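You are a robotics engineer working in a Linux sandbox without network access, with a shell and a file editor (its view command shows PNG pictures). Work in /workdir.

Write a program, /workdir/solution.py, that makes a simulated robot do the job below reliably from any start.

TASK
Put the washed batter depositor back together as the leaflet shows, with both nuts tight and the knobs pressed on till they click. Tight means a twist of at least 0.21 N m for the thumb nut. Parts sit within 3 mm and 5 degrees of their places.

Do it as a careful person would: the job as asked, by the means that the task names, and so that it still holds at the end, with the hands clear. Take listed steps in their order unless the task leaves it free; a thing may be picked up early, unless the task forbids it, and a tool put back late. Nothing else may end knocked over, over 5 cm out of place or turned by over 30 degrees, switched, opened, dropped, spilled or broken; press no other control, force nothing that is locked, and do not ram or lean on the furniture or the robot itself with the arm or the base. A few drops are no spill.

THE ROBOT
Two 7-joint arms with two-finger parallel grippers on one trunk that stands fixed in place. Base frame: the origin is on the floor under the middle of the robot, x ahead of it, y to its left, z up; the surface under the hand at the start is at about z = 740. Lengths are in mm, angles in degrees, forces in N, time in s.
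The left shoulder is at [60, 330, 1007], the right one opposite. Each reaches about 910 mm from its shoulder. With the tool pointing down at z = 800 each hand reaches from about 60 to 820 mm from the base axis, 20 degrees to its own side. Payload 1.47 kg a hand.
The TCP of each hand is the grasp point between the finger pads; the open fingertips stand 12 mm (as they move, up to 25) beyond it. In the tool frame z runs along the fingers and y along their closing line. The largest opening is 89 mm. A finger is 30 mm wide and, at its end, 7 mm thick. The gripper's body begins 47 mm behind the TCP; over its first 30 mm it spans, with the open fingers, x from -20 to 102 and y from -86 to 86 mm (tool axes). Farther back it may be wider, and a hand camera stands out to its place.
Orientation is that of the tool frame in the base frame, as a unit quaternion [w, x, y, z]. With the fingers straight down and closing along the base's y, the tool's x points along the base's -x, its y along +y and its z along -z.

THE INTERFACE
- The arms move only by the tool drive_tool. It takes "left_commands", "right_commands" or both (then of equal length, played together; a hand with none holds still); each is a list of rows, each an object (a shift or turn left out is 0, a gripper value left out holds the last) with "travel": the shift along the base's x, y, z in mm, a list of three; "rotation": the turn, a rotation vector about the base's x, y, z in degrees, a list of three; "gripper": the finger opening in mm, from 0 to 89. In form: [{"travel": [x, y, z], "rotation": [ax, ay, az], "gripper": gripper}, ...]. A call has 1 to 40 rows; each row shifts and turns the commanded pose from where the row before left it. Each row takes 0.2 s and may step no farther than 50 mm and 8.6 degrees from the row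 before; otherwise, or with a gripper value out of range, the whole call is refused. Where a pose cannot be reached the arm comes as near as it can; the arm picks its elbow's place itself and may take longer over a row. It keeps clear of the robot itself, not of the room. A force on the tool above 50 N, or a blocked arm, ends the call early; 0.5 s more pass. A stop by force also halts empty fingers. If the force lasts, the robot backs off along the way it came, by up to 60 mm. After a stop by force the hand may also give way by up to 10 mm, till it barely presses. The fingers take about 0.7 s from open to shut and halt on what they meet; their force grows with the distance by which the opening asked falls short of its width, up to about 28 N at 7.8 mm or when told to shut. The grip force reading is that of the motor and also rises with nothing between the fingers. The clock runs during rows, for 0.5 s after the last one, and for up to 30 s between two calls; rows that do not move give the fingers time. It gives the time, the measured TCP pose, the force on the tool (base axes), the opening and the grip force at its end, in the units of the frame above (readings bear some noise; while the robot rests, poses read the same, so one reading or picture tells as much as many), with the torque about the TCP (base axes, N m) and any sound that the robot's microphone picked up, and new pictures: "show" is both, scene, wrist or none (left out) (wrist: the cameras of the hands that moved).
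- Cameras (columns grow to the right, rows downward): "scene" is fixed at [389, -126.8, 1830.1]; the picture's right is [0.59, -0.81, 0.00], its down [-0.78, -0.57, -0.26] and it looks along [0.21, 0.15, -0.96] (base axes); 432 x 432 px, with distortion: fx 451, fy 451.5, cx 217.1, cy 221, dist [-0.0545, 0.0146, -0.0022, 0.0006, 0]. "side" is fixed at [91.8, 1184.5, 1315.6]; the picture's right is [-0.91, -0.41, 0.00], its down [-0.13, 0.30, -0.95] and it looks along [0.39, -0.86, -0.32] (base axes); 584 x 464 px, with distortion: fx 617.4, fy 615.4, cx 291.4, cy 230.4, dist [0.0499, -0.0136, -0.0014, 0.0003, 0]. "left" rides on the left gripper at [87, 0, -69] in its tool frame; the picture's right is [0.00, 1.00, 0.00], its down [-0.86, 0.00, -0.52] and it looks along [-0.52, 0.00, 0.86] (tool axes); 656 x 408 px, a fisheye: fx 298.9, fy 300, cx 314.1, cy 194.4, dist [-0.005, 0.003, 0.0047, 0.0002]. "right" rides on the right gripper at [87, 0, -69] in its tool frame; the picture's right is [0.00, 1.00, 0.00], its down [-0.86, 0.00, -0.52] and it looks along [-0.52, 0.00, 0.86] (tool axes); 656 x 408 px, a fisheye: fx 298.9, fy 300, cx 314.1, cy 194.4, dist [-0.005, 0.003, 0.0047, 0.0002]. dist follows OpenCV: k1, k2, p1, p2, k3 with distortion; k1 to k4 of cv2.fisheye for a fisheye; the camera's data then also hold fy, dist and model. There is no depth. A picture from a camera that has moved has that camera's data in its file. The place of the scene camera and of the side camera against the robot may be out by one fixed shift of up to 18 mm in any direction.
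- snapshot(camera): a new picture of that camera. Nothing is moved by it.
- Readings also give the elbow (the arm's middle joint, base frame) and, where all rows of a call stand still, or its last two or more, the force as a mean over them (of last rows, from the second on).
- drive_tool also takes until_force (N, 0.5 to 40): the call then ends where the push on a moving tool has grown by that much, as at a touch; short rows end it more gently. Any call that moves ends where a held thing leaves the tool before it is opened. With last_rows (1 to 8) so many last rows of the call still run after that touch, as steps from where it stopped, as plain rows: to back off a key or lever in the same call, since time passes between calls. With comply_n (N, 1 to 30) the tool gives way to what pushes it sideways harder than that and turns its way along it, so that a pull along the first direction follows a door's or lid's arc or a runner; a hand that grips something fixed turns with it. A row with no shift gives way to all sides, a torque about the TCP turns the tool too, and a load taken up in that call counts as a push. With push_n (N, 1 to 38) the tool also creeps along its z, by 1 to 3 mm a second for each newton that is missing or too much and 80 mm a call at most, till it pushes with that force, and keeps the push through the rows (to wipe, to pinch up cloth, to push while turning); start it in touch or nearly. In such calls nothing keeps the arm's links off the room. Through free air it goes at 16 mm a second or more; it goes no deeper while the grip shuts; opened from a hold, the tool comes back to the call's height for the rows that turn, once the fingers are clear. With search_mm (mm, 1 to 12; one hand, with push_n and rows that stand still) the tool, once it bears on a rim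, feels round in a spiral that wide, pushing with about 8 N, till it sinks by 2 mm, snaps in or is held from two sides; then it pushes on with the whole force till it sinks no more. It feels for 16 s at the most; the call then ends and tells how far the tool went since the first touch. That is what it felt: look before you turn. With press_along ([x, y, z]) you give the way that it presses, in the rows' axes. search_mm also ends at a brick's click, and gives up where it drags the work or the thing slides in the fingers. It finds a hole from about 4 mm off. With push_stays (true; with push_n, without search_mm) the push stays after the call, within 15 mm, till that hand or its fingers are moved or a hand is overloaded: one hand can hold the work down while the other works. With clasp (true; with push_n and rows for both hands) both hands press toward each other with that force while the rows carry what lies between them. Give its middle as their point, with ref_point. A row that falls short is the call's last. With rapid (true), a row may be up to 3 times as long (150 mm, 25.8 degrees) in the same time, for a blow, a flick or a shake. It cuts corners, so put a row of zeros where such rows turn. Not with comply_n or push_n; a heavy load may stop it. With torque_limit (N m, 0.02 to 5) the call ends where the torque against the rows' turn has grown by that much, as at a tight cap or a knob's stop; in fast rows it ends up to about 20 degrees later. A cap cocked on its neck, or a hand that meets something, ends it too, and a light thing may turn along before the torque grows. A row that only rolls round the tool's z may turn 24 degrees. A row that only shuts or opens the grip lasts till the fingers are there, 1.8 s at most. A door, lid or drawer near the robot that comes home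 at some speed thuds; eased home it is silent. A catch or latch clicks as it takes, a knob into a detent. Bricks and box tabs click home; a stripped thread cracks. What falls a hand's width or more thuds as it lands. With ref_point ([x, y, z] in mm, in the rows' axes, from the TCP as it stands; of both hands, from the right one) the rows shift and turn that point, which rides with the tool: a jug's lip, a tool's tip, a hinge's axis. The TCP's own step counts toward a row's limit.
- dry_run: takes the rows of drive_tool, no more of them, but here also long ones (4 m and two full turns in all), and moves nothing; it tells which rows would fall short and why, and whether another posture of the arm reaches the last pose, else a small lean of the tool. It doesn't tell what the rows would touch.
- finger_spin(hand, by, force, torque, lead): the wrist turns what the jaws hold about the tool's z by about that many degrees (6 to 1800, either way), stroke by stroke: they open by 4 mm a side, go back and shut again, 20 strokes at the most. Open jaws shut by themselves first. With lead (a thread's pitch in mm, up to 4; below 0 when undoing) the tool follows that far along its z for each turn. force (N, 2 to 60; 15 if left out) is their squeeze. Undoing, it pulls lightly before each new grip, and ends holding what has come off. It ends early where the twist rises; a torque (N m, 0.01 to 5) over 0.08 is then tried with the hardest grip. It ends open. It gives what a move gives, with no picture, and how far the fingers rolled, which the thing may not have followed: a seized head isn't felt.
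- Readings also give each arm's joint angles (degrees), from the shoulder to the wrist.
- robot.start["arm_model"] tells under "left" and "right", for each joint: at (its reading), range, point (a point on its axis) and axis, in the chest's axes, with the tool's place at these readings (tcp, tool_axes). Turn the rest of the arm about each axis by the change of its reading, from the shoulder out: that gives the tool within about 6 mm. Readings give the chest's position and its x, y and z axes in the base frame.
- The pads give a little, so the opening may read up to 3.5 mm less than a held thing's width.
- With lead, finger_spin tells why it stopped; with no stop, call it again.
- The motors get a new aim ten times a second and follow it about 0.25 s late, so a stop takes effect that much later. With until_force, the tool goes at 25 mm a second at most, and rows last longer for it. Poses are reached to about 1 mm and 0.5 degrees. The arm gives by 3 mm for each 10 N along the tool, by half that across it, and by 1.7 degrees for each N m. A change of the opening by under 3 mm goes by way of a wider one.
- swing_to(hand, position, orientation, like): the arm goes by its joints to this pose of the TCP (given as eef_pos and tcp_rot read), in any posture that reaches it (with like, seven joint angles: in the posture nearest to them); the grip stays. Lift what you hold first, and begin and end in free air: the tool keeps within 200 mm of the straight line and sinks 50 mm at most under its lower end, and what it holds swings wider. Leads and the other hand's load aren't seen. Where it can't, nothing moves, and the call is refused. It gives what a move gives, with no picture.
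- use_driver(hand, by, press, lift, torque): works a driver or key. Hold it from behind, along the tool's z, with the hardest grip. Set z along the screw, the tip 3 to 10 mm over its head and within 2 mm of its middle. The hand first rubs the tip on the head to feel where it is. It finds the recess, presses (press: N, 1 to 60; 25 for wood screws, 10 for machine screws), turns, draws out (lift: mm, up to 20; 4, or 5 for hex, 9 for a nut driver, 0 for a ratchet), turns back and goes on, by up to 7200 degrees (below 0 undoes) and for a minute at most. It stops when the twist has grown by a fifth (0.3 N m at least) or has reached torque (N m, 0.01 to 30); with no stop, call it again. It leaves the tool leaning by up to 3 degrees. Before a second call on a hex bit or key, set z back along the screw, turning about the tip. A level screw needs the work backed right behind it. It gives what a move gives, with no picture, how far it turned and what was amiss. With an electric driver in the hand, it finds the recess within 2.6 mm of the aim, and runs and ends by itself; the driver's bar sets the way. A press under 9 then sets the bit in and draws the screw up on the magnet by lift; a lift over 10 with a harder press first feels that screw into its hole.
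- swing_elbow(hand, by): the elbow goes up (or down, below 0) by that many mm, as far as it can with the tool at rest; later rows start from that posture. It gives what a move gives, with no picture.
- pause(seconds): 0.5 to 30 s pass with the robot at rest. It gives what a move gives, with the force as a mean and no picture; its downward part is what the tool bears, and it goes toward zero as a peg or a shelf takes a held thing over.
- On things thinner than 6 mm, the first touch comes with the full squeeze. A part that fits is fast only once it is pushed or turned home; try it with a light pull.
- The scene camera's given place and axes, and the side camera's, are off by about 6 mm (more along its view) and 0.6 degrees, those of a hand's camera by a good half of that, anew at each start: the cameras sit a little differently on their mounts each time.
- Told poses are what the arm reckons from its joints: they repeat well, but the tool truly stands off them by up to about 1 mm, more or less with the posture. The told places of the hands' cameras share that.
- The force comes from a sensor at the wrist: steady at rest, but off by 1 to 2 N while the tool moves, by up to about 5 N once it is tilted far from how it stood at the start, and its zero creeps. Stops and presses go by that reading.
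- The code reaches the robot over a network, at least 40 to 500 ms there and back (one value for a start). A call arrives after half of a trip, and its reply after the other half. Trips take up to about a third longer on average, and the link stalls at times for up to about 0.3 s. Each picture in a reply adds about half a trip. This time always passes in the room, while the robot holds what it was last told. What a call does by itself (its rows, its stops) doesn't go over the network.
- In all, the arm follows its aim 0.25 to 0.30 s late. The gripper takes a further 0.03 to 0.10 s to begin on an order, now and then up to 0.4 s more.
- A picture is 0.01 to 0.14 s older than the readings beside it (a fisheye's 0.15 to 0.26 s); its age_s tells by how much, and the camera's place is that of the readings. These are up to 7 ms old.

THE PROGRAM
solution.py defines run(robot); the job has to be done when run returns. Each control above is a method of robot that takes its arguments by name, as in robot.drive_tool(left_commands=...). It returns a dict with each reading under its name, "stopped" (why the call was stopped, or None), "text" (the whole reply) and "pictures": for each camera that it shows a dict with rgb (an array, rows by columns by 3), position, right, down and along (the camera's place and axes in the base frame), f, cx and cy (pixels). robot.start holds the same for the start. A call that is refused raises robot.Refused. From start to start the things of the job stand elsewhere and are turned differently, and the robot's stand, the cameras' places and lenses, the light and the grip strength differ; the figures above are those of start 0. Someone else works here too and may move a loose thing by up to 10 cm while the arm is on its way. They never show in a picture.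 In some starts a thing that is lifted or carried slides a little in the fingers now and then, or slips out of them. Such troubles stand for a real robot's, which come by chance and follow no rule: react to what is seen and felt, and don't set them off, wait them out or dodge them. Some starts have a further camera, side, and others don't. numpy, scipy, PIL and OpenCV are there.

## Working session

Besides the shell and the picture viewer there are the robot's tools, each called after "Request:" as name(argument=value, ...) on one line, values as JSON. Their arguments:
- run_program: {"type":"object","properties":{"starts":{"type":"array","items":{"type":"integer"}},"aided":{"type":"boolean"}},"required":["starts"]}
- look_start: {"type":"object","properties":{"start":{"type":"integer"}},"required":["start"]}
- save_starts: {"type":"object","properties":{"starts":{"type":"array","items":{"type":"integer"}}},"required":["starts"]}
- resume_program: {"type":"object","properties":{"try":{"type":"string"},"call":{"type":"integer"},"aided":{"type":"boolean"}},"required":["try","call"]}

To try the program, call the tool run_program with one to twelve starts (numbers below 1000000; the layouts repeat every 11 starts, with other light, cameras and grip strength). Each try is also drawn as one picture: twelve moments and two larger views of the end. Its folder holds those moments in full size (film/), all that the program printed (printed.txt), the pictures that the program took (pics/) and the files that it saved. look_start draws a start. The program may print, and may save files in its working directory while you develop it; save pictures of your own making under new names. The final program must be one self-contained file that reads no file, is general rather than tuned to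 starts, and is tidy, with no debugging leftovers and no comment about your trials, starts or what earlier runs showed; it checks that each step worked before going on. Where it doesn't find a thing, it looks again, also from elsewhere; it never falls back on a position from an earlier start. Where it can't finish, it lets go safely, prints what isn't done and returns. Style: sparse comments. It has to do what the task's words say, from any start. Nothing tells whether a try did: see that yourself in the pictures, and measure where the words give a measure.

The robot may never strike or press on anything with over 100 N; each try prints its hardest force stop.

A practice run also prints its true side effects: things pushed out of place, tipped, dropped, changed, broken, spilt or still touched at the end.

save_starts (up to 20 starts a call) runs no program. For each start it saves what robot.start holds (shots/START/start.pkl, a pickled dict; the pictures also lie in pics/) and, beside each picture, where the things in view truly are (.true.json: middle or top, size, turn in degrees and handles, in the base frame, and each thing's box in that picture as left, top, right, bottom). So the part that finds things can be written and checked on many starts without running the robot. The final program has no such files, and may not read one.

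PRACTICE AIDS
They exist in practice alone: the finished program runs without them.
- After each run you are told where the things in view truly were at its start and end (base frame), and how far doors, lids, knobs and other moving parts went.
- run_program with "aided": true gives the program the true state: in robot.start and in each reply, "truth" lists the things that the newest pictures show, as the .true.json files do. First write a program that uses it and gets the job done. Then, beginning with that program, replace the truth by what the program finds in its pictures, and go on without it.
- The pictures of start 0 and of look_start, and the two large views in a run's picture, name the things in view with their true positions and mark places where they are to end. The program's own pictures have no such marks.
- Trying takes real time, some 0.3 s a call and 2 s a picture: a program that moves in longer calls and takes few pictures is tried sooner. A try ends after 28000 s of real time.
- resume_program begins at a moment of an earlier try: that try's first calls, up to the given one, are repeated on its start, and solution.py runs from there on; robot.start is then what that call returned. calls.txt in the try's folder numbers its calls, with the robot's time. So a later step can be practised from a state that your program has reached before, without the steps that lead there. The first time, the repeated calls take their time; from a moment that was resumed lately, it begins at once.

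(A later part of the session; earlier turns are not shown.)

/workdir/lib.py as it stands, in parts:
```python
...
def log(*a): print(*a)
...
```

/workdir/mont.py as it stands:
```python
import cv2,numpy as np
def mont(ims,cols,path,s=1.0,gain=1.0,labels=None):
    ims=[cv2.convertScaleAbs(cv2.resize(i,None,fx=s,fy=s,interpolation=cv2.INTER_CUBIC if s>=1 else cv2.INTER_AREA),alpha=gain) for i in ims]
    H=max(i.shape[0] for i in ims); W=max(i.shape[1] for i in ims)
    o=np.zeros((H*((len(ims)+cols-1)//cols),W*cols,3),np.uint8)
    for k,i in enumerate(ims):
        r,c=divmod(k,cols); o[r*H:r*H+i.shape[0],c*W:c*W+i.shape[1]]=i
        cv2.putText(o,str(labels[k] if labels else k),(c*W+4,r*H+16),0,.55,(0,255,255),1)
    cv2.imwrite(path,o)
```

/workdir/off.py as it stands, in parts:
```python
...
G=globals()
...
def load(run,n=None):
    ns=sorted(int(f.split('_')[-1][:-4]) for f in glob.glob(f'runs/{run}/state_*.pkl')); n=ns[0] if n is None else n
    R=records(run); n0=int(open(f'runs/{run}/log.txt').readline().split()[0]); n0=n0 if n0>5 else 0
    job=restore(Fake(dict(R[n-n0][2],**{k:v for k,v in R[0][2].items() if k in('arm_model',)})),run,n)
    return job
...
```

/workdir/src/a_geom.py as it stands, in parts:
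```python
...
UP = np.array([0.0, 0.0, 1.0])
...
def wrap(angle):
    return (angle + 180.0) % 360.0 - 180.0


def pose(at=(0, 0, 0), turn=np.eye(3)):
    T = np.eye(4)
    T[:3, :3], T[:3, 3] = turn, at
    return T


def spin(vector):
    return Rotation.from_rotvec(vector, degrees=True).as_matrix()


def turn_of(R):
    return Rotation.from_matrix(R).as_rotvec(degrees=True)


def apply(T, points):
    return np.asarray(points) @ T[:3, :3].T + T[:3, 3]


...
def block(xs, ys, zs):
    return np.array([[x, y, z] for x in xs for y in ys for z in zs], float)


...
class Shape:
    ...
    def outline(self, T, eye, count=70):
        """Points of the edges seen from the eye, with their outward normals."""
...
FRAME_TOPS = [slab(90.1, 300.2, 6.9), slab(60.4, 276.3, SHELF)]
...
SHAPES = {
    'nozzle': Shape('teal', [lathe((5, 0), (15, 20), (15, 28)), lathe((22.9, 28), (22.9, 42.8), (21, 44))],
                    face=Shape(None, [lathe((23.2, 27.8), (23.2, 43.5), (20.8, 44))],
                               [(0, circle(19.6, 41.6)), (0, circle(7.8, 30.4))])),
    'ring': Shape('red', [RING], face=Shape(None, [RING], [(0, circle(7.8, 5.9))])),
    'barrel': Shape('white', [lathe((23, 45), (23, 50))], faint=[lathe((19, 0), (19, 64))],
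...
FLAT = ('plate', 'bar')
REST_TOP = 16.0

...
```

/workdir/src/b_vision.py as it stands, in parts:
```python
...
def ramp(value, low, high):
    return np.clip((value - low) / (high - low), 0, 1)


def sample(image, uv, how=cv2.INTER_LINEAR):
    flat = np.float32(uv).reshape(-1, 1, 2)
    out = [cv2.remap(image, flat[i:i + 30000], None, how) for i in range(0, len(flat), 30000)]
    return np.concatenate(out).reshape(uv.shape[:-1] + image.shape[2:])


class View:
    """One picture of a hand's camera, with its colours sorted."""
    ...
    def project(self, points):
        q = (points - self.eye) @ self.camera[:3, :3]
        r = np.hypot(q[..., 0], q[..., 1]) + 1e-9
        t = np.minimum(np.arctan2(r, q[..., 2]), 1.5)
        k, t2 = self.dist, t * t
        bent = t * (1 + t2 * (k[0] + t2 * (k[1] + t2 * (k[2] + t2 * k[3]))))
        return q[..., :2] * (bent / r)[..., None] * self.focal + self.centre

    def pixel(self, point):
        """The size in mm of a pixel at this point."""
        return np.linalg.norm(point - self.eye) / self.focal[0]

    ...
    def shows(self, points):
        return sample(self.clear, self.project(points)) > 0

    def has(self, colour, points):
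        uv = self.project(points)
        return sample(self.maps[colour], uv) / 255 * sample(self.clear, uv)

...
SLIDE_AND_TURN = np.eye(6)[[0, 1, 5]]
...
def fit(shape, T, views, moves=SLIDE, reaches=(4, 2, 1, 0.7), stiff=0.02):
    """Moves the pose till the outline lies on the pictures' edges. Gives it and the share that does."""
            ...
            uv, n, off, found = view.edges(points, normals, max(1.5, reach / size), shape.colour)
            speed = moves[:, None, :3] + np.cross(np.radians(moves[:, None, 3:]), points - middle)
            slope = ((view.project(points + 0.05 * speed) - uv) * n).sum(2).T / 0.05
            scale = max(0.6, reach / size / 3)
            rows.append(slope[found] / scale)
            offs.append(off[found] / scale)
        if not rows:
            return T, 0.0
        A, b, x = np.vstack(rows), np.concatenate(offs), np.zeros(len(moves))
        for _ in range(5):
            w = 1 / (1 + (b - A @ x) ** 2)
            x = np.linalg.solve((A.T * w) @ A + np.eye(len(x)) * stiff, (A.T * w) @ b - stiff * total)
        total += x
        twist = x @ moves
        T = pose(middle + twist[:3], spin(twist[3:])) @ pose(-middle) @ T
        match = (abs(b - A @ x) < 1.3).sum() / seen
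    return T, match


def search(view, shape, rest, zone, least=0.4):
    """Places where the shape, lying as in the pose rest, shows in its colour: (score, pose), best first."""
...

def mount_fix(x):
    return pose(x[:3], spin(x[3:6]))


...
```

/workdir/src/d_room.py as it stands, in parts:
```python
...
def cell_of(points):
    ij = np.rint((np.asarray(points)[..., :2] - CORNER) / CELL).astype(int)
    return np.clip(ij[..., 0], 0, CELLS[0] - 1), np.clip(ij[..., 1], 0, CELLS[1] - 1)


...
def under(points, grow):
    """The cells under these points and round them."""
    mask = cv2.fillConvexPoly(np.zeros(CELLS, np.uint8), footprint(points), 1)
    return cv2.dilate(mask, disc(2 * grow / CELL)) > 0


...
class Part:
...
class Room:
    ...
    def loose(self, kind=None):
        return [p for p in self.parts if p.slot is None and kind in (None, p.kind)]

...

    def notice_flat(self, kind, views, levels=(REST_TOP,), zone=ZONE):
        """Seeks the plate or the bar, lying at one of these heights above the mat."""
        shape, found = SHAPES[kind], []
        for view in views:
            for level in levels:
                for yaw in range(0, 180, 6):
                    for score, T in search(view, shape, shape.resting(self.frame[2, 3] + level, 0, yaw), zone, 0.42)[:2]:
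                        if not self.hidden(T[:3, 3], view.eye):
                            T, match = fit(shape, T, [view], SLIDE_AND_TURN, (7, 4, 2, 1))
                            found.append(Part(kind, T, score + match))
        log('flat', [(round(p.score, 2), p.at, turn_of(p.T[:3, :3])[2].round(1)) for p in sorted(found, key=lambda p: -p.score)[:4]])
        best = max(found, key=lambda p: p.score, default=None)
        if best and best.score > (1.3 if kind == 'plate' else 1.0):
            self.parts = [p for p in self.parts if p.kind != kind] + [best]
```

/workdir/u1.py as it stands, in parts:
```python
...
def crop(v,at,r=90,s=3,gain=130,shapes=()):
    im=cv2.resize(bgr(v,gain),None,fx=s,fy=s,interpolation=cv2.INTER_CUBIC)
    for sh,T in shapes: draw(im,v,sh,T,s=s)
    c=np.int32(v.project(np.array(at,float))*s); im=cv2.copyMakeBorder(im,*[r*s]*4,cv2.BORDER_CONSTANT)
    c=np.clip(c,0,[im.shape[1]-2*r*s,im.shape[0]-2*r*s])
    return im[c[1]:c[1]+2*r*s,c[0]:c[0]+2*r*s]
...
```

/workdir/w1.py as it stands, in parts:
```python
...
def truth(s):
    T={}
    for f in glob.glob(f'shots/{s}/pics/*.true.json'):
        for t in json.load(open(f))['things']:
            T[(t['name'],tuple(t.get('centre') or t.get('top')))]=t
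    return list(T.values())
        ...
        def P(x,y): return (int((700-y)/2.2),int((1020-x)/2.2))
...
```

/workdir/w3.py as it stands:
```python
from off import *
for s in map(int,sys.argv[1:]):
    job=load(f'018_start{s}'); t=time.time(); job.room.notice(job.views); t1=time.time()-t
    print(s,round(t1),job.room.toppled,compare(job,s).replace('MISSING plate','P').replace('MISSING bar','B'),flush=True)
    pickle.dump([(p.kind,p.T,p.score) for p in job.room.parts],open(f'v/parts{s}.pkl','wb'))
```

View /workdir/v/a.png

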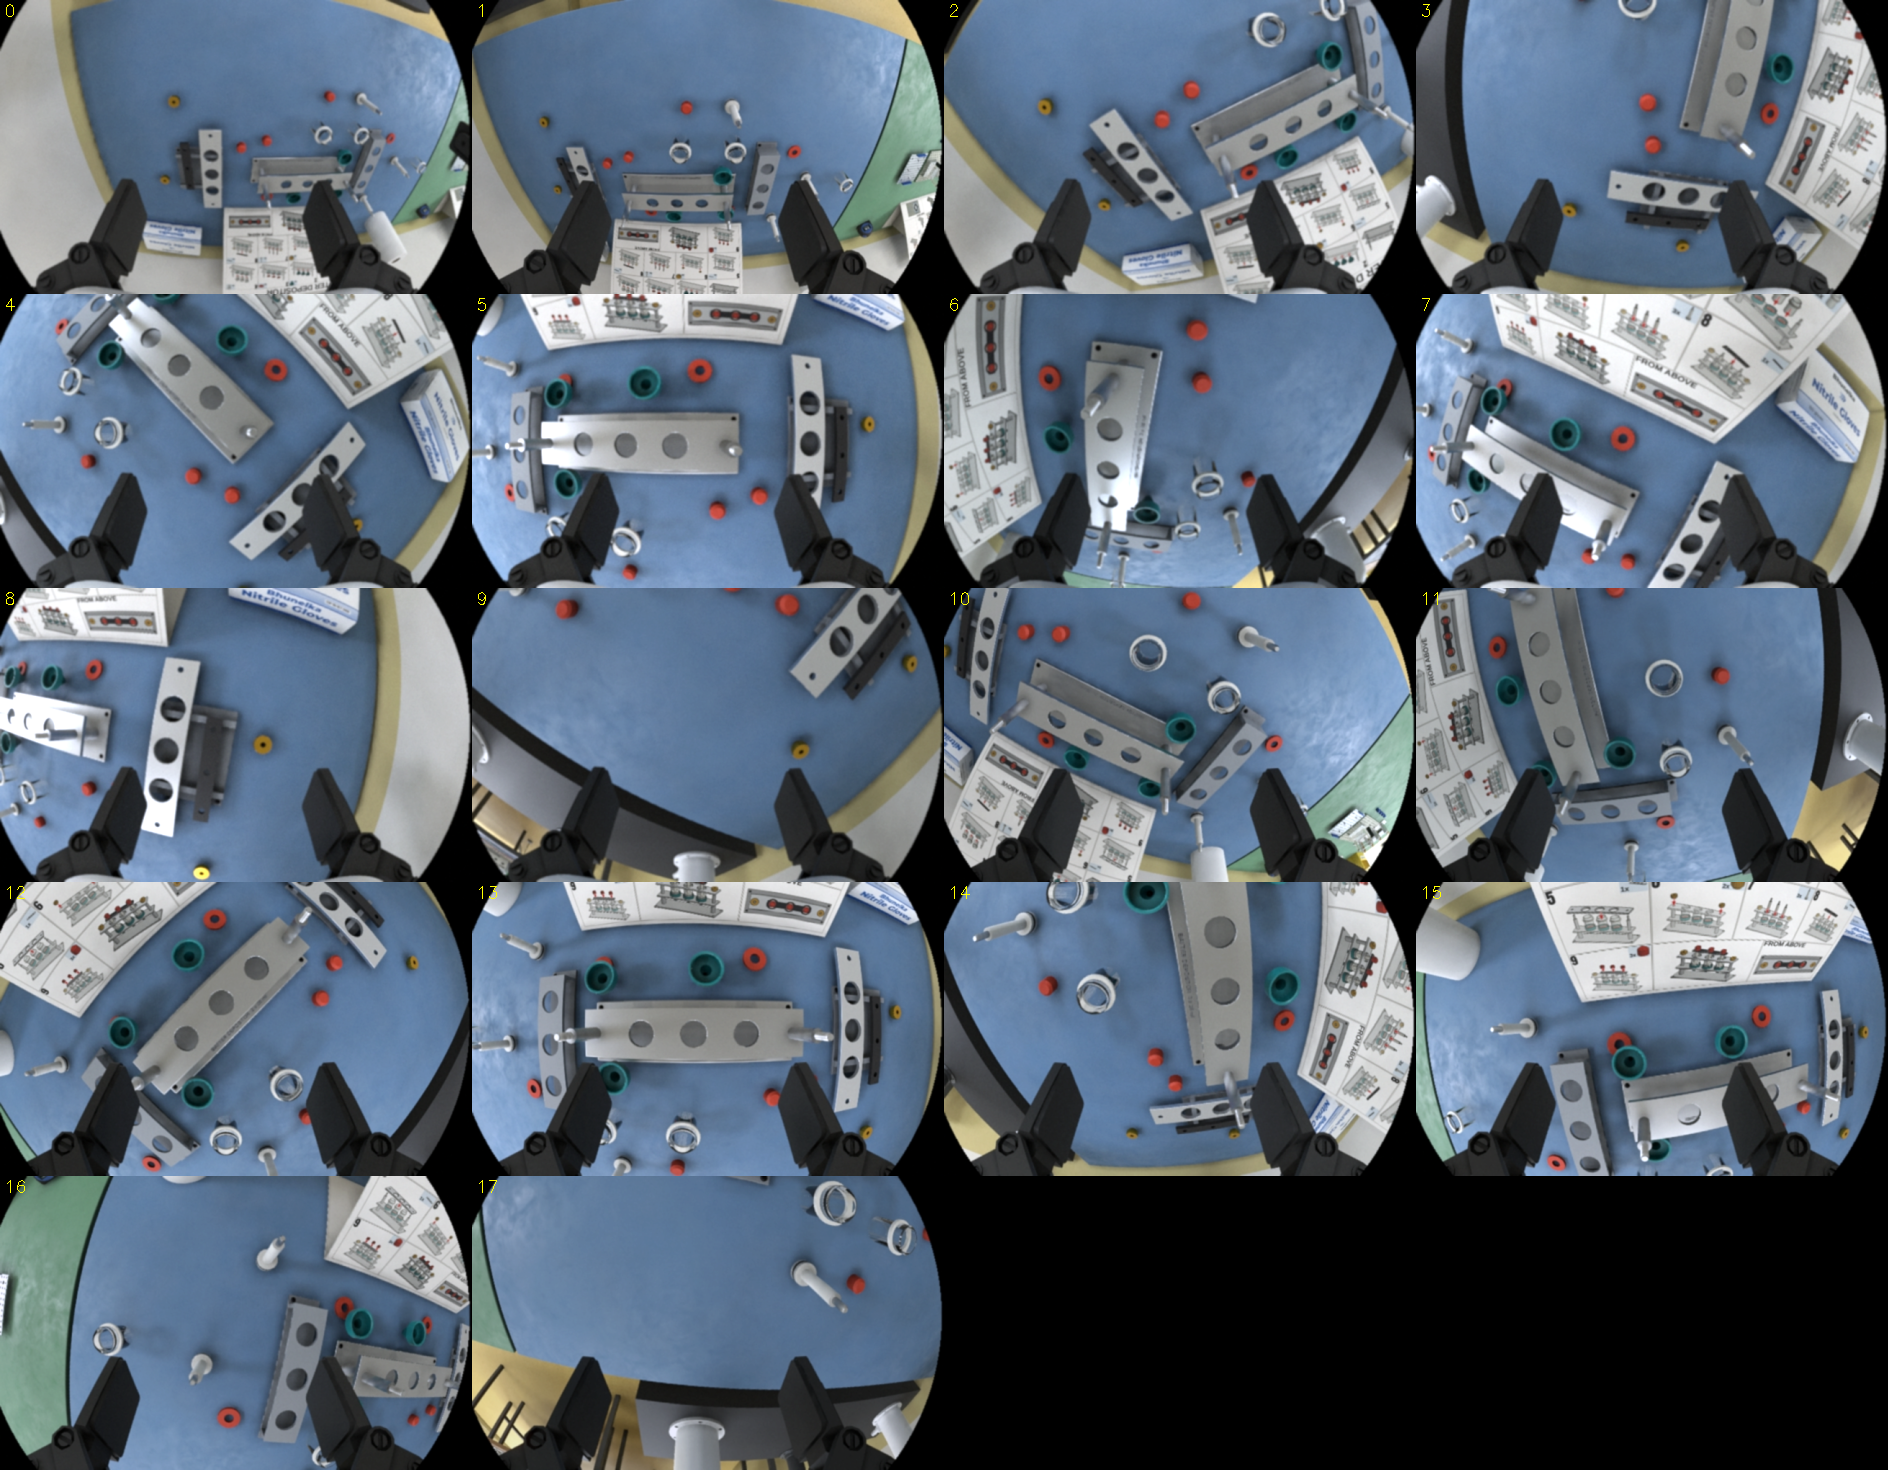

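```bash
cd /workdir && cat > w5.py <<'E'
from off import *
ims=[]
def pair(v,kind,T,r=22,s=5):
    sh=SHAPES[kind]; at=apply(T,sh.middle); a=crop(v,at,r,s,170,[(sh,T)])
    w=View.__new__(View); w.__dict__.update(v.__dict__); w.image=np.repeat(v.maps[sh.colour][...,None],3,2)/170.
    T2,m=fit(sh,T,[v]); cv2.putText(a,f'{m:.2f} {v.pixel(at):.1f}',(50,16),0,.5,(0,255,255),1)
    return [a,crop(w,at,r,s,170)]
job=load('018_start5'); V=job.views
T,_=fit(SHAPES['nut'],pose((478,-268,740)),[V[2],V[9]],reaches=(12,6,3,1)); print(T[:3,3])
T=search(V[9],SHAPES['nut'],pose((0,0,740)),(400,560,-400,-150),0.2)[0][1]; print(T[:3,3])
for k in (0,2,9): ims+=pair(V[k],'nut',T)
ims+=pair(V[8],'nut',pose((712,-283,740)))
job=load('018_start6'); V=job.views; T=pose((476,123,740))
for v in sorted([v for v in V if v.shows(apply(T,SHAPES['nozzle'].points)).mean()>.8],key=lambda v:v.pixel(T[:3,3]))[:4]: ims+=pair(v,'nozzle',T,37,3)
job=load('018_start1'); V=job.views; T=pose((595,559,740))
for v in sorted([v for v in V if v.shows(apply(T,SHAPES['barrel'].points)).mean()>.8],key=lambda v:v.pixel(T[:3,3]))[:4]: ims+=pair(v,'barrel',T,27,4)
mont(ims,8,'v/a.png')
E
python3 w5.py; python3 -c "
import pickle;print([(k,T[:2,3].round()) for k,T,s in pickle.load(open('v/parts1.pkl','rb')) if k in('barrel','piston')])"
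```

```text
[ 478. -268.  740.]
[ 470. -230.  740.]
[('piston', array([514., 348.])), ('barrel', array([808., 254.])), ('piston', array([601., 454.])), ('barrel', array([597., 566.])), ('piston', array([446., 504.])), ('barrel', array([448., 297.]))]
```

View /workdir/v/a.png

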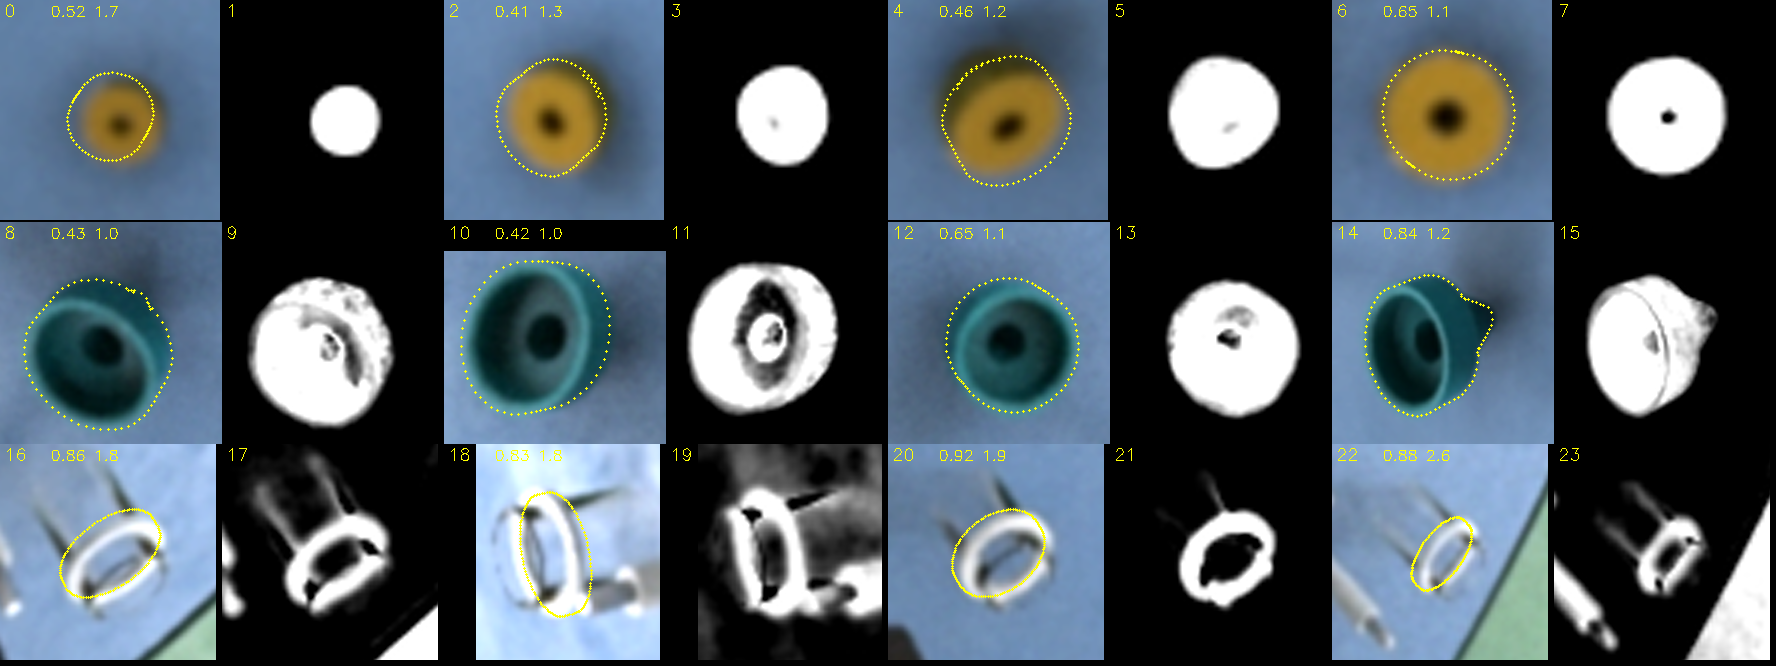

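```bash
cd /workdir && python3 - <<'E'
s=open('src/b_vision.py').read()
s=s.replace('''        A, b, x = np.vstack(rows), np.concatenate(offs), np.zeros(len(moves))
        for _ in range(5):
            w = 1 / (1 + (b - A @ x) ** 2)
''','''        A, off, x = np.vstack(rows), np.concatenate(offs), np.zeros(len(moves))
        for _ in range(5):
            # blur makes a coloured thing look a little smaller
            b = off - (np.clip(np.median(off - A @ x), -1.7, 0) if shape.colour and len(off) else 0)
            w = 1 / (1 + (b - A @ x) ** 2)
''')
open('src/b_vision.py','w').write(s)
E
python3 w3.py 0 1 2 3 4 5 > v/o1 & python3 w3.py 6 7 8 9 10 > v/o2; wait; cat v/o1 v/o2 | sed 's/[PB] \[[^;]*; //g'
```

```text
0 31 {'nozzle'} +knob [521. -61.] 0 1.86; +nut [785. -75.] 0 1.74; +nut [ 766. -172.] 0 1.53
1 31 {'nozzle'} barrel e=7.3 lean 0/0 s=1.58; nozzle e=1.1 lean 0/0 s=1.25; piston e=4.3 lean 0/0 s=1.65; +knob [799.  -3.] 0 1.92; +nut [572.  57.] 0 1.80; +nut [794. 173.] 0 1.66
2 32 {'nozzle'} +knob [ 656. -115.] 0 1.88; +nut [532.  68.] 0 1.66; +nut [ 569. -100.] 0 1.54
3 31 {'nozzle'} nozzle e=0.9 lean 0/0 s=1.23; barrel e=3.7 lean 0/0 s=1.40; ring e=1.3 lean 0/0 s=0.98; +knob [ 426. -174.] 0 1.93; +nut [ 566. -199.] 0 1.59; +nut [ 772. -134.] 0 1.50
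4 29 {'nozzle'} +knob [ 384. -113.] 0 1.87; +nut [765. -93.] 0 1.60; +nut [809. 101.] 0 1.58
5 33 {'nozzle'} ring e=0.3 lean 0/0 s=1.13; +knob [577.   0.] 0 1.94; +nut [ 712. -282.] 0 1.72; +nut [ 471. -226.] 0 1.49
6 28 {'nozzle'} piston e=0.6 lean 0/0 s=1.27; +knob [ 442. -226.] 0 1.87; +nut [765.  18.] 0 1.59; +nut [ 670. -445.] 0 1.56
7 31 {'nozzle'} +knob [ 695. -369.] 0 1.74; +nut [612.  -6.] 0 1.51; +nut [814.  83.] 0 1.32
8 36 {'nozzle'} +knob [433.  42.] 0 1.92; +nut [610.   8.] 0 1.65; +nut [798.  27.] 0 1.44
9 31 {'nozzle'} barrel e=5.6 lean 0/0 s=1.64; +knob [564. -77.] 0 1.95; +nut [540.  26.] 0 1.63; +nut [ 778. -104.] 0 1.50
10 31 {'nozzle'} piston e=4.2 lean 0/0 s=1.63; +knob [498. -34.] 0 1.83; +nut [560. 121.] 0 1.61; +nut [564. -38.] 0 1.50
```

```bash
cd /workdir && cat > w6.py <<'E'
from off import *
import off
G['log']=lambda *a:None
import lib; lib.log=lambda *a:None
for s in map(int,sys.argv[1:]):
    job=load(f'018_start{s}'); out=[]
    for kind,name in(('plate','clamp plate'),('bar','push bar')):
        t=time.time(); job.room.notice_flat(kind,job.views); t1=time.time()-t
        tr=[t for t in truth(s) if t['name']==name][0]; P=job.room.loose(kind)
        out.append(f'{kind} {t1:.0f}s '+(f'e={np.linalg.norm((P[0].at-tr["centre"])[:2]):.1f} yaw={wrap(2*(turn_of(P[0].T[:3,:3])[2]-90-tr["yaw"]))/2:.1f} s={P[0].score:.2f}' if P else 'MISSING'))
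    print(s,*out,flush=True)
E
python3 w6.py 0 1 2 3 4 5 > v/o1 & python3 w6.py 6 7 8 9 10 > v/o2; wait; cat v/o1 v/o2
cat > w7.py <<'E'
from off import *
ims=[]
for s in (0,1,3,4,6,8,9,10):
    job=load(f'018_start{s}'); c=np.array([t for t in truth(s) if t['name']=='push bar'][0]['centre'])
    v=min(job.views,key=lambda v:v.pixel(c)+10*(not v.shows(c[None])[0]))
    ims.append(crop(v,c,110,1,170)); w=View.__new__(View); w.__dict__.update(v.__dict__); w.image=np.stack([v.maps['dark'],v.maps['metal'],v.maps['mat']//2],-1)/170.; ims.append(crop(w,c,110,1,170))
mont(ims,8,'v/a.png')
E
python3 w7.py
```

```text
0 plate 72s e=0.5 yaw=0.1 s=1.95 bar 6s e=0.9 yaw=0.3 s=1.65
1 plate 62s e=1.3 yaw=-0.1 s=1.93 bar 7s e=1.1 yaw=0.5 s=1.67
2 plate 61s e=2.0 yaw=0.1 s=1.92 bar 6s e=1.7 yaw=-0.2 s=1.46
3 plate 62s e=1.1 yaw=0.1 s=1.93 bar 7s e=0.7 yaw=-0.0 s=1.41
4 plate 62s e=0.2 yaw=-0.0 s=1.88 bar 6s e=0.9 yaw=0.1 s=1.31
5 plate 61s e=3.9 yaw=-0.1 s=1.76 bar 5s e=1.7 yaw=0.2 s=1.38
6 plate 60s e=0.9 yaw=-0.0 s=1.96 bar 6s e=0.5 yaw=0.2 s=1.49
7 plate 61s e=0.6 yaw=-0.1 s=1.92 bar 6s e=0.4 yaw=0.3 s=1.68
8 plate 66s e=0.6 yaw=-0.1 s=1.89 bar 6s e=0.3 yaw=0.1 s=1.74
9 plate 70s e=0.3 yaw=-0.1 s=1.95 bar 6s e=0.9 yaw=-0.4 s=1.66
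10 plate 56s e=0.6 yaw=-0.1 s=1.95 bar 7s e=0.8 yaw=-0.7 s=1.72
```

View /workdir/v/a.png

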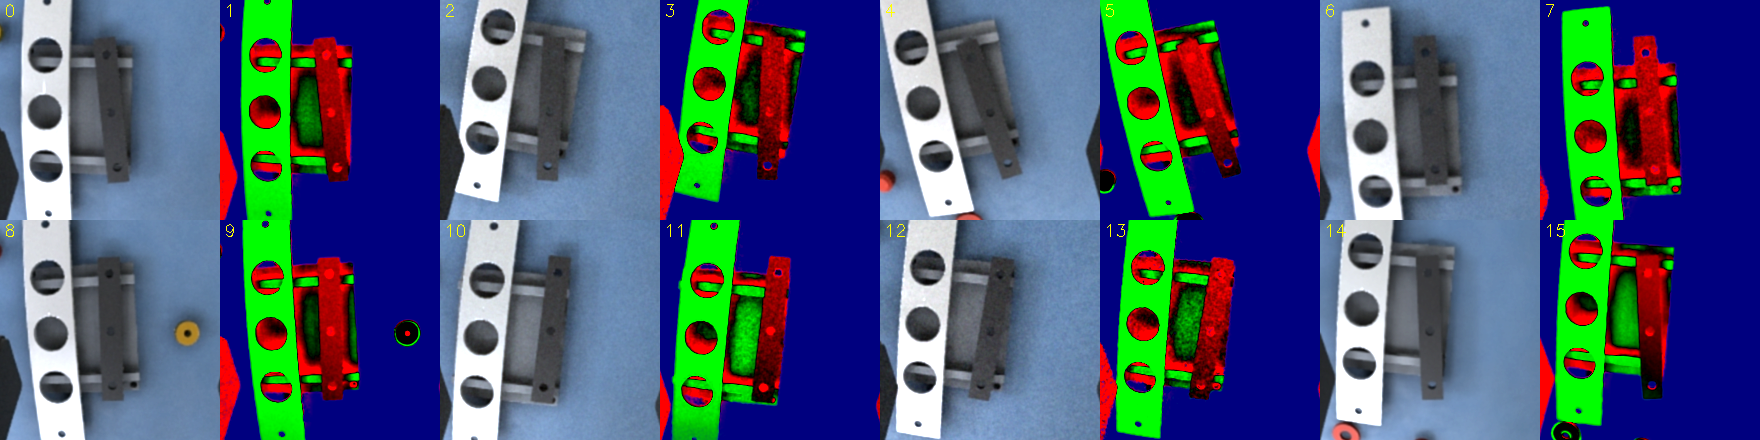

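```bash
cd /workdir && python3 - <<'E'
s=open('src/b_vision.py').read()
s=s.replace('''def mount_fix(x):''','''def search_flat(view, shape, level, barred):
    """Likely poses of a flat part that lies at this level under the camera, from the edges in a straightened picture."""
    ticks = np.arange(-330, 330, 2.0)
    plane = block(ticks, ticks, [0.0]).reshape(len(ticks), -1, 3) + [*view.eye[:2], level + shape.height]
    uv = view.project(plane)
    top = cv2.GaussianBlur(sample(view.image, uv), (0, 0), 0.8)
    usable = cv2.erode(sample(view.clear, uv) * ~barred(plane), np.ones((5, 5), np.uint8))
    gx, gy = np.gradient(top, axis=(0, 1))
    slopes = [np.linalg.norm(gx * np.cos(a) + gy * np.sin(a), axis=2) for a in np.arange(12) * np.pi / 12]
    edges = [np.pad(cv2.dilate(np.uint16(40 * ramp(slopes[k] - 2 * slopes[k - 6], 0.004, 0.025)) * usable, np.ones((2, 2))), 80)
             for k in range(12)]
    solid = cv2.erode(np.uint8(sample(view.maps['mat'], uv) < 128), np.ones((3, 3))) | (shape.height * 0 + len(shape.marks) > 0)
    hits = []
    for yaw in range(0, 180, 3):
        T = pose(turn=spin(UP * yaw))
        points, normals = shape.face.outline(T, UP * 1e4, 70)
        ways = np.rint(np.arctan2(normals[:, 1], normals[:, 0]) * 12 / np.pi).astype(int) % 12
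        score = sum(edges[k][i:i + len(ticks), j:j + len(ticks)] for (i, j), k in zip(np.rint(points[:, :2] / 2).astype(int) + 80, ways))
        k = np.unravel_index(score.argmax(), score.shape)
        hits.append((score[k] / 40 / len(points), pose(plane[k] - UP * shape.height) @ T))
    best = []
    for score, T in sorted(hits, key=lambda hit: -hit[0]):
        if score > 0.3 and all(np.linalg.norm((T - other)[:3, 3]) > 12 for other in best):
            best.append(T)
    return best[:4]


def mount_fix(x):''').replace("    solid = cv2.erode(np.uint8(sample(view.maps['mat'], uv) < 128), np.ones((3, 3))) | (shape.height * 0 + len(shape.marks) > 0)\n","")
open('src/b_vision.py','w').write(s)
s=open('src/d_room.py').read()
a=s.index("    def notice_flat(")
s=s[:a]+'''    def notice_flat(self, kind, views, levels=(REST_TOP,)):
        """Seeks the plate or the bar, lying at one of these heights above the mat."""
        shape, found = SHAPES[kind], []
        barred = self.beyond | under(apply(self.frame, FRAME_TOPS[1]), 0)
        for view in views:
            for level in levels:
                for T in search_flat(view, shape, self.frame[2, 3] + level, lambda points: barred[cell_of(points)]):
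                    T, match = fit(shape.face, T, [view], SLIDE_AND_TURN, (6, 3, 1.5, 1))
                    inside = apply(T, block((-8, 8), (-74, -31, 31, 74), [shape.height]))
                    if view.has('mat', inside).mean() < 0.25 and not barred[cell_of(T[:3, 3])]:
                        found.append(Part(kind, T, match))
        found = sorted(found, key=lambda p: -p.score)[:8]
        for part in found:
            near = sorted(views, key=lambda view: view.pixel(part.at) - view.shows(part.points).mean())[:3]
            part.T, part.score = fit(shape.face, part.T, near, SLIDE_AND_TURN, (4, 2, 1))
        log('flat', [(round(p.score, 2), p.at, turn_of(p.T[:3, :3])[2].round(1)) for p in sorted(found, key=lambda p: -p.score)[:8]])
        best = max(found, key=lambda p: p.score, default=None)
        if best and best.score > 0.5:
            self.parts = [p for p in self.parts if p.kind != kind] + [Part(kind, best.T, 1 + best.score)]
'''
open('src/d_room.py','w').write(s)
E
cat > w6.py <<'E'
from off import *
import lib; L=[]; lib.log=lambda *a:L.append(a)
for s in map(int,sys.argv[1:]):
    job=load(f'018_start{s}'); out=[]
    for kind,name in(('plate','clamp plate'),('bar','push bar')):
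        t=time.time(); job.room.notice_flat(kind,job.views); t1=time.time()-t
        tr=[t for t in truth(s) if t['name']==name][0]; P=job.room.loose(kind)
        out.append(f'{kind} {t1:.0f}s '+(f'e={np.linalg.norm((P[0].at-tr["centre"])[:2]):.1f} yaw={wrap(2*(turn_of(P[0].T[:3,:3])[2]-90-tr["yaw"]))/2:.1f} s={P[0].score:.2f}' if P else 'MISSING'))
        good=[];bad=[]
        for v in job.views:
            L.clear(); job.room.notice_flat(kind,[v])
            for sc,at,yaw in L[0][1][:1]: (good if np.linalg.norm((at-tr['centre'])[:2])<8 else bad).append(float(sc))
        out.append(f'{sorted(good)[::-1][:5]} bad {sorted(bad)[::-1][:3]}')
    print(s,*out,flush=True)
E
python3 w6.py 0 1 2 3 4 5 > v/o1 & python3 w6.py 6 7 8 9 10 > v/o2; wait; cat v/o1 v/o2
```

```text
0 plate 4s e=0.5 yaw=0.1 s=1.83 [0.95, 0.95, 0.83, 0.82, 0.81] bad [0.44, 0.41, 0.17] bar 3s e=0.5 yaw=0.5 s=1.90 [0.81] bad [0.78, 0.66, 0.54]
1 plate 4s e=1.0 yaw=0.1 s=1.70 [0.95, 0.92, 0.88, 0.84, 0.75] bad [0.62, 0.49, 0.48] bar 3s e=0.7 yaw=0.5 s=1.89 [1.0, 0.99, 0.97, 0.97] bad [0.7, 0.64, 0.63]
2 plate 4s e=1.4 yaw=0.1 s=1.83 [0.94, 0.93, 0.93, 0.92, 0.91] bad [0.46, 0.17] bar 3s e=1.0 yaw=-0.0 s=1.89 [1.0, 0.99, 0.99, 0.96, 0.76] bad [0.75, 0.67, 0.38]
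3 plate 4s e=0.8 yaw=0.2 s=1.79 [0.95, 0.91, 0.72, 0.68] bad [0.47, 0.4, 0.38] bar 4s e=0.5 yaw=0.3 s=1.81 [0.98, 0.72] bad [0.63, 0.58, 0.5]
4 plate 4s e=0.3 yaw=0.1 s=1.72 [0.94, 0.85, 0.84, 0.7, 0.68] bad [0.48, 0.23, 0.17] bar 3s e=0.7 yaw=-0.0 s=1.80 [0.93, 0.7] bad [0.78, 0.69, 0.51]
5 plate 4s e=0.5 yaw=0.1 s=1.63 [0.92, 0.87, 0.83, 0.8, 0.64] bad [0.57, 0.41, 0.31] bar 4s e=1.0 yaw=0.5 s=1.78 [0.94, 0.93, 0.91, 0.91, 0.88] bad [0.77, 0.64, 0.43]
6 plate 4s e=0.8 yaw=0.0 s=1.83 [0.99, 0.98, 0.96, 0.82, 0.79] bad [0.28, 0.24, 0.2] bar 3s e=0.8 yaw=0.1 s=1.86 [0.98, 0.74] bad [0.76, 0.7, 0.62]
7 plate 4s e=0.2 yaw=-0.1 s=1.62 [0.93, 0.9, 0.89, 0.87, 0.81] bad [0.41, 0.39, 0.27] bar 3s e=0.4 yaw=0.3 s=1.58 [1.0, 0.99, 0.65] bad [0.76, 0.56, 0.39]
8 plate 4s e=1.1 yaw=-0.1 s=1.82 [0.94, 0.93, 0.92, 0.9, 0.89] bad [0.42, 0.34, 0.3] bar 3s e=0.3 yaw=0.0 s=1.84 [0.95, 0.79] bad [0.75, 0.36, 0.3]
9 plate 4s e=0.3 yaw=-0.1 s=1.63 [0.98, 0.95, 0.89, 0.88, 0.85] bad [0.63, 0.44, 0.42] bar 4s e=0.5 yaw=-0.4 s=1.63 [1.0, 1.0, 0.99, 0.79] bad [0.75, 0.59, 0.45]
10 plate 4s e=0.5 yaw=-0.0 s=1.80 [0.93, 0.92, 0.9, 0.89, 0.85] bad [0.48, 0.4, 0.33] bar 4s e=0.9 yaw=-0.5 s=1.93 [0.99, 0.98, 0.8] bad [0.66, 0.58, 0.45]
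```

```bash
cd /workdir && python3 - <<'E'
s=open('src/d_room.py').read()
s=s.replace('''                    inside = apply(T, block((-8, 8), (-74, -31, 31, 74), [shape.height]))
                    if view.has('mat', inside).mean() < 0.25 and not barred[cell_of(T[:3, 3])]:
                        found.append(Part(kind, T, match))
''','''                    inside = apply(T, block((-8, 0, 8), np.array([-0.65, -0.35, 0.35, 0.65]) * 89, [shape.height]) * STRETCH[kind])
                    shade = sample(view.image, view.project(inside))[:, 0]
                    own = (shade < 0.62) == (kind == 'bar')
                    if view.has('mat', inside).mean() < 0.2 and own.mean() > 0.8 and not barred[cell_of(T[:3, 3])]:
                        found.append(Part(kind, T, match - shade.std() / shade.mean()))
''').replace("block((-8, 0, 8), np.array([-0.65, -0.35, 0.35, 0.65]) * 89, [shape.height]) * STRETCH[kind]","BARE[kind]")
s=s.replace('''            part.T, part.score = fit(shape.face, part.T, near, SLIDE_AND_TURN, (4, 2, 1))
''','''            part.T, match = fit(shape.face, part.T, near, SLIDE_AND_TURN, (4, 2, 1))
            part.score = (part.score + match) / 2
''')
open('src/d_room.py','w').write(s)
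s=open('src/a_geom.py').read()
s=s.replace("REST_TOP = 16.0","BARE = {'plate': block((-18, 0, 18), (-105, -92, -31, 31, 92, 105), [8]), 'bar': block((-7, 0, 7), (-73, -45, -18, 18, 45, 73), [8])}\nREST_TOP = 16.0")
open('src/a_geom.py','w').write(s)
E
python3 w6.py 0 1 2 3 4 5 > v/o1 & python3 w6.py 6 7 8 9 10 > v/o2; wait; cat v/o1 v/o2
```

```text
0 plate 4s e=0.5 yaw=0.1 s=1.88 [0.94, 0.81, 0.79, 0.78, 0.75] bad [0.36, 0.05] bar 4s e=0.5 yaw=0.5 s=1.82 [0.77] bad [0.72, 0.43, 0.4]
1 plate 4s e=1.0 yaw=0.1 s=1.81 [0.94, 0.9, 0.87, 0.67, 0.53] bad [0.47, 0.35, 0.35] bar 3s e=0.7 yaw=0.5 s=1.92 [0.97, 0.95, 0.94, 0.77] bad [0.36]
2 plate 4s e=1.4 yaw=0.1 s=1.87 [0.93, 0.91, 0.91, 0.74, 0.71] bad [0.34, 0.24] bar 4s e=1.0 yaw=-0.0 s=1.93 [0.99, 0.97, 0.97, 0.95, 0.68] bad [0.69, 0.22]
3 plate 4s e=0.8 yaw=0.3 s=1.81 [0.93, 0.81, 0.73, 0.71] bad [0.34, 0.3, 0.21] bar 3s e=0.5 yaw=0.3 s=1.69 [0.65, 0.48] bad [0.43, 0.01, -0.0]
4 plate 4s e=0.3 yaw=0.1 s=1.82 [0.93, 0.88, 0.83, 0.68, 0.68] bad [] bar 4s e=0.7 yaw=-0.0 s=1.85 [0.92, 0.67] bad [0.7, 0.43, 0.34]
5 plate 4s e=0.5 yaw=0.1 s=1.74 [0.86, 0.79, 0.75, 0.6, 0.44] bad [0.4, 0.33, 0.1] bar 4s e=1.0 yaw=0.5 s=1.85 [0.93, 0.92, 0.9, 0.89, 0.87] bad [0.7, 0.28]
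6 plate 4s e=0.8 yaw=0.0 s=1.90 [0.97, 0.81, 0.79, 0.79, 0.76] bad [0.21, 0.1] bar 4s e=0.8 yaw=0.1 s=1.91 [0.97, 0.7] bad [0.71, 0.6, 0.36]
7 plate 4s e=0.2 yaw=-0.1 s=1.76 [0.91, 0.9, 0.88, 0.8, 0.63] bad [0.33, 0.29] bar 3s e=0.4 yaw=0.3 s=1.78 [0.99, 0.98, 0.61] bad [0.66, 0.29, 0.24]
8 plate 4s e=1.1 yaw=-0.1 s=1.86 [0.91, 0.9, 0.88, 0.8, 0.7] bad [0.3, 0.22, 0.17] bar 3s e=0.3 yaw=0.0 s=1.88 [0.93, 0.72] bad [0.69]
9 plate 4s e=0.3 yaw=-0.1 s=1.76 [0.93, 0.87, 0.86, 0.83, 0.73] bad [0.34, 0.2] bar 3s e=0.5 yaw=-0.4 s=1.78 [0.97, 0.95, 0.78, 0.72] bad [0.69, 0.46, 0.4]
10 plate 4s e=0.5 yaw=-0.0 s=1.83 [0.88, 0.87, 0.82, 0.75, 0.72] bad [0.38, 0.36] bar 3s e=0.9 yaw=-0.5 s=1.94 [0.97, 0.95, 0.73] bad [0.51, 0.3, 0.3]
```

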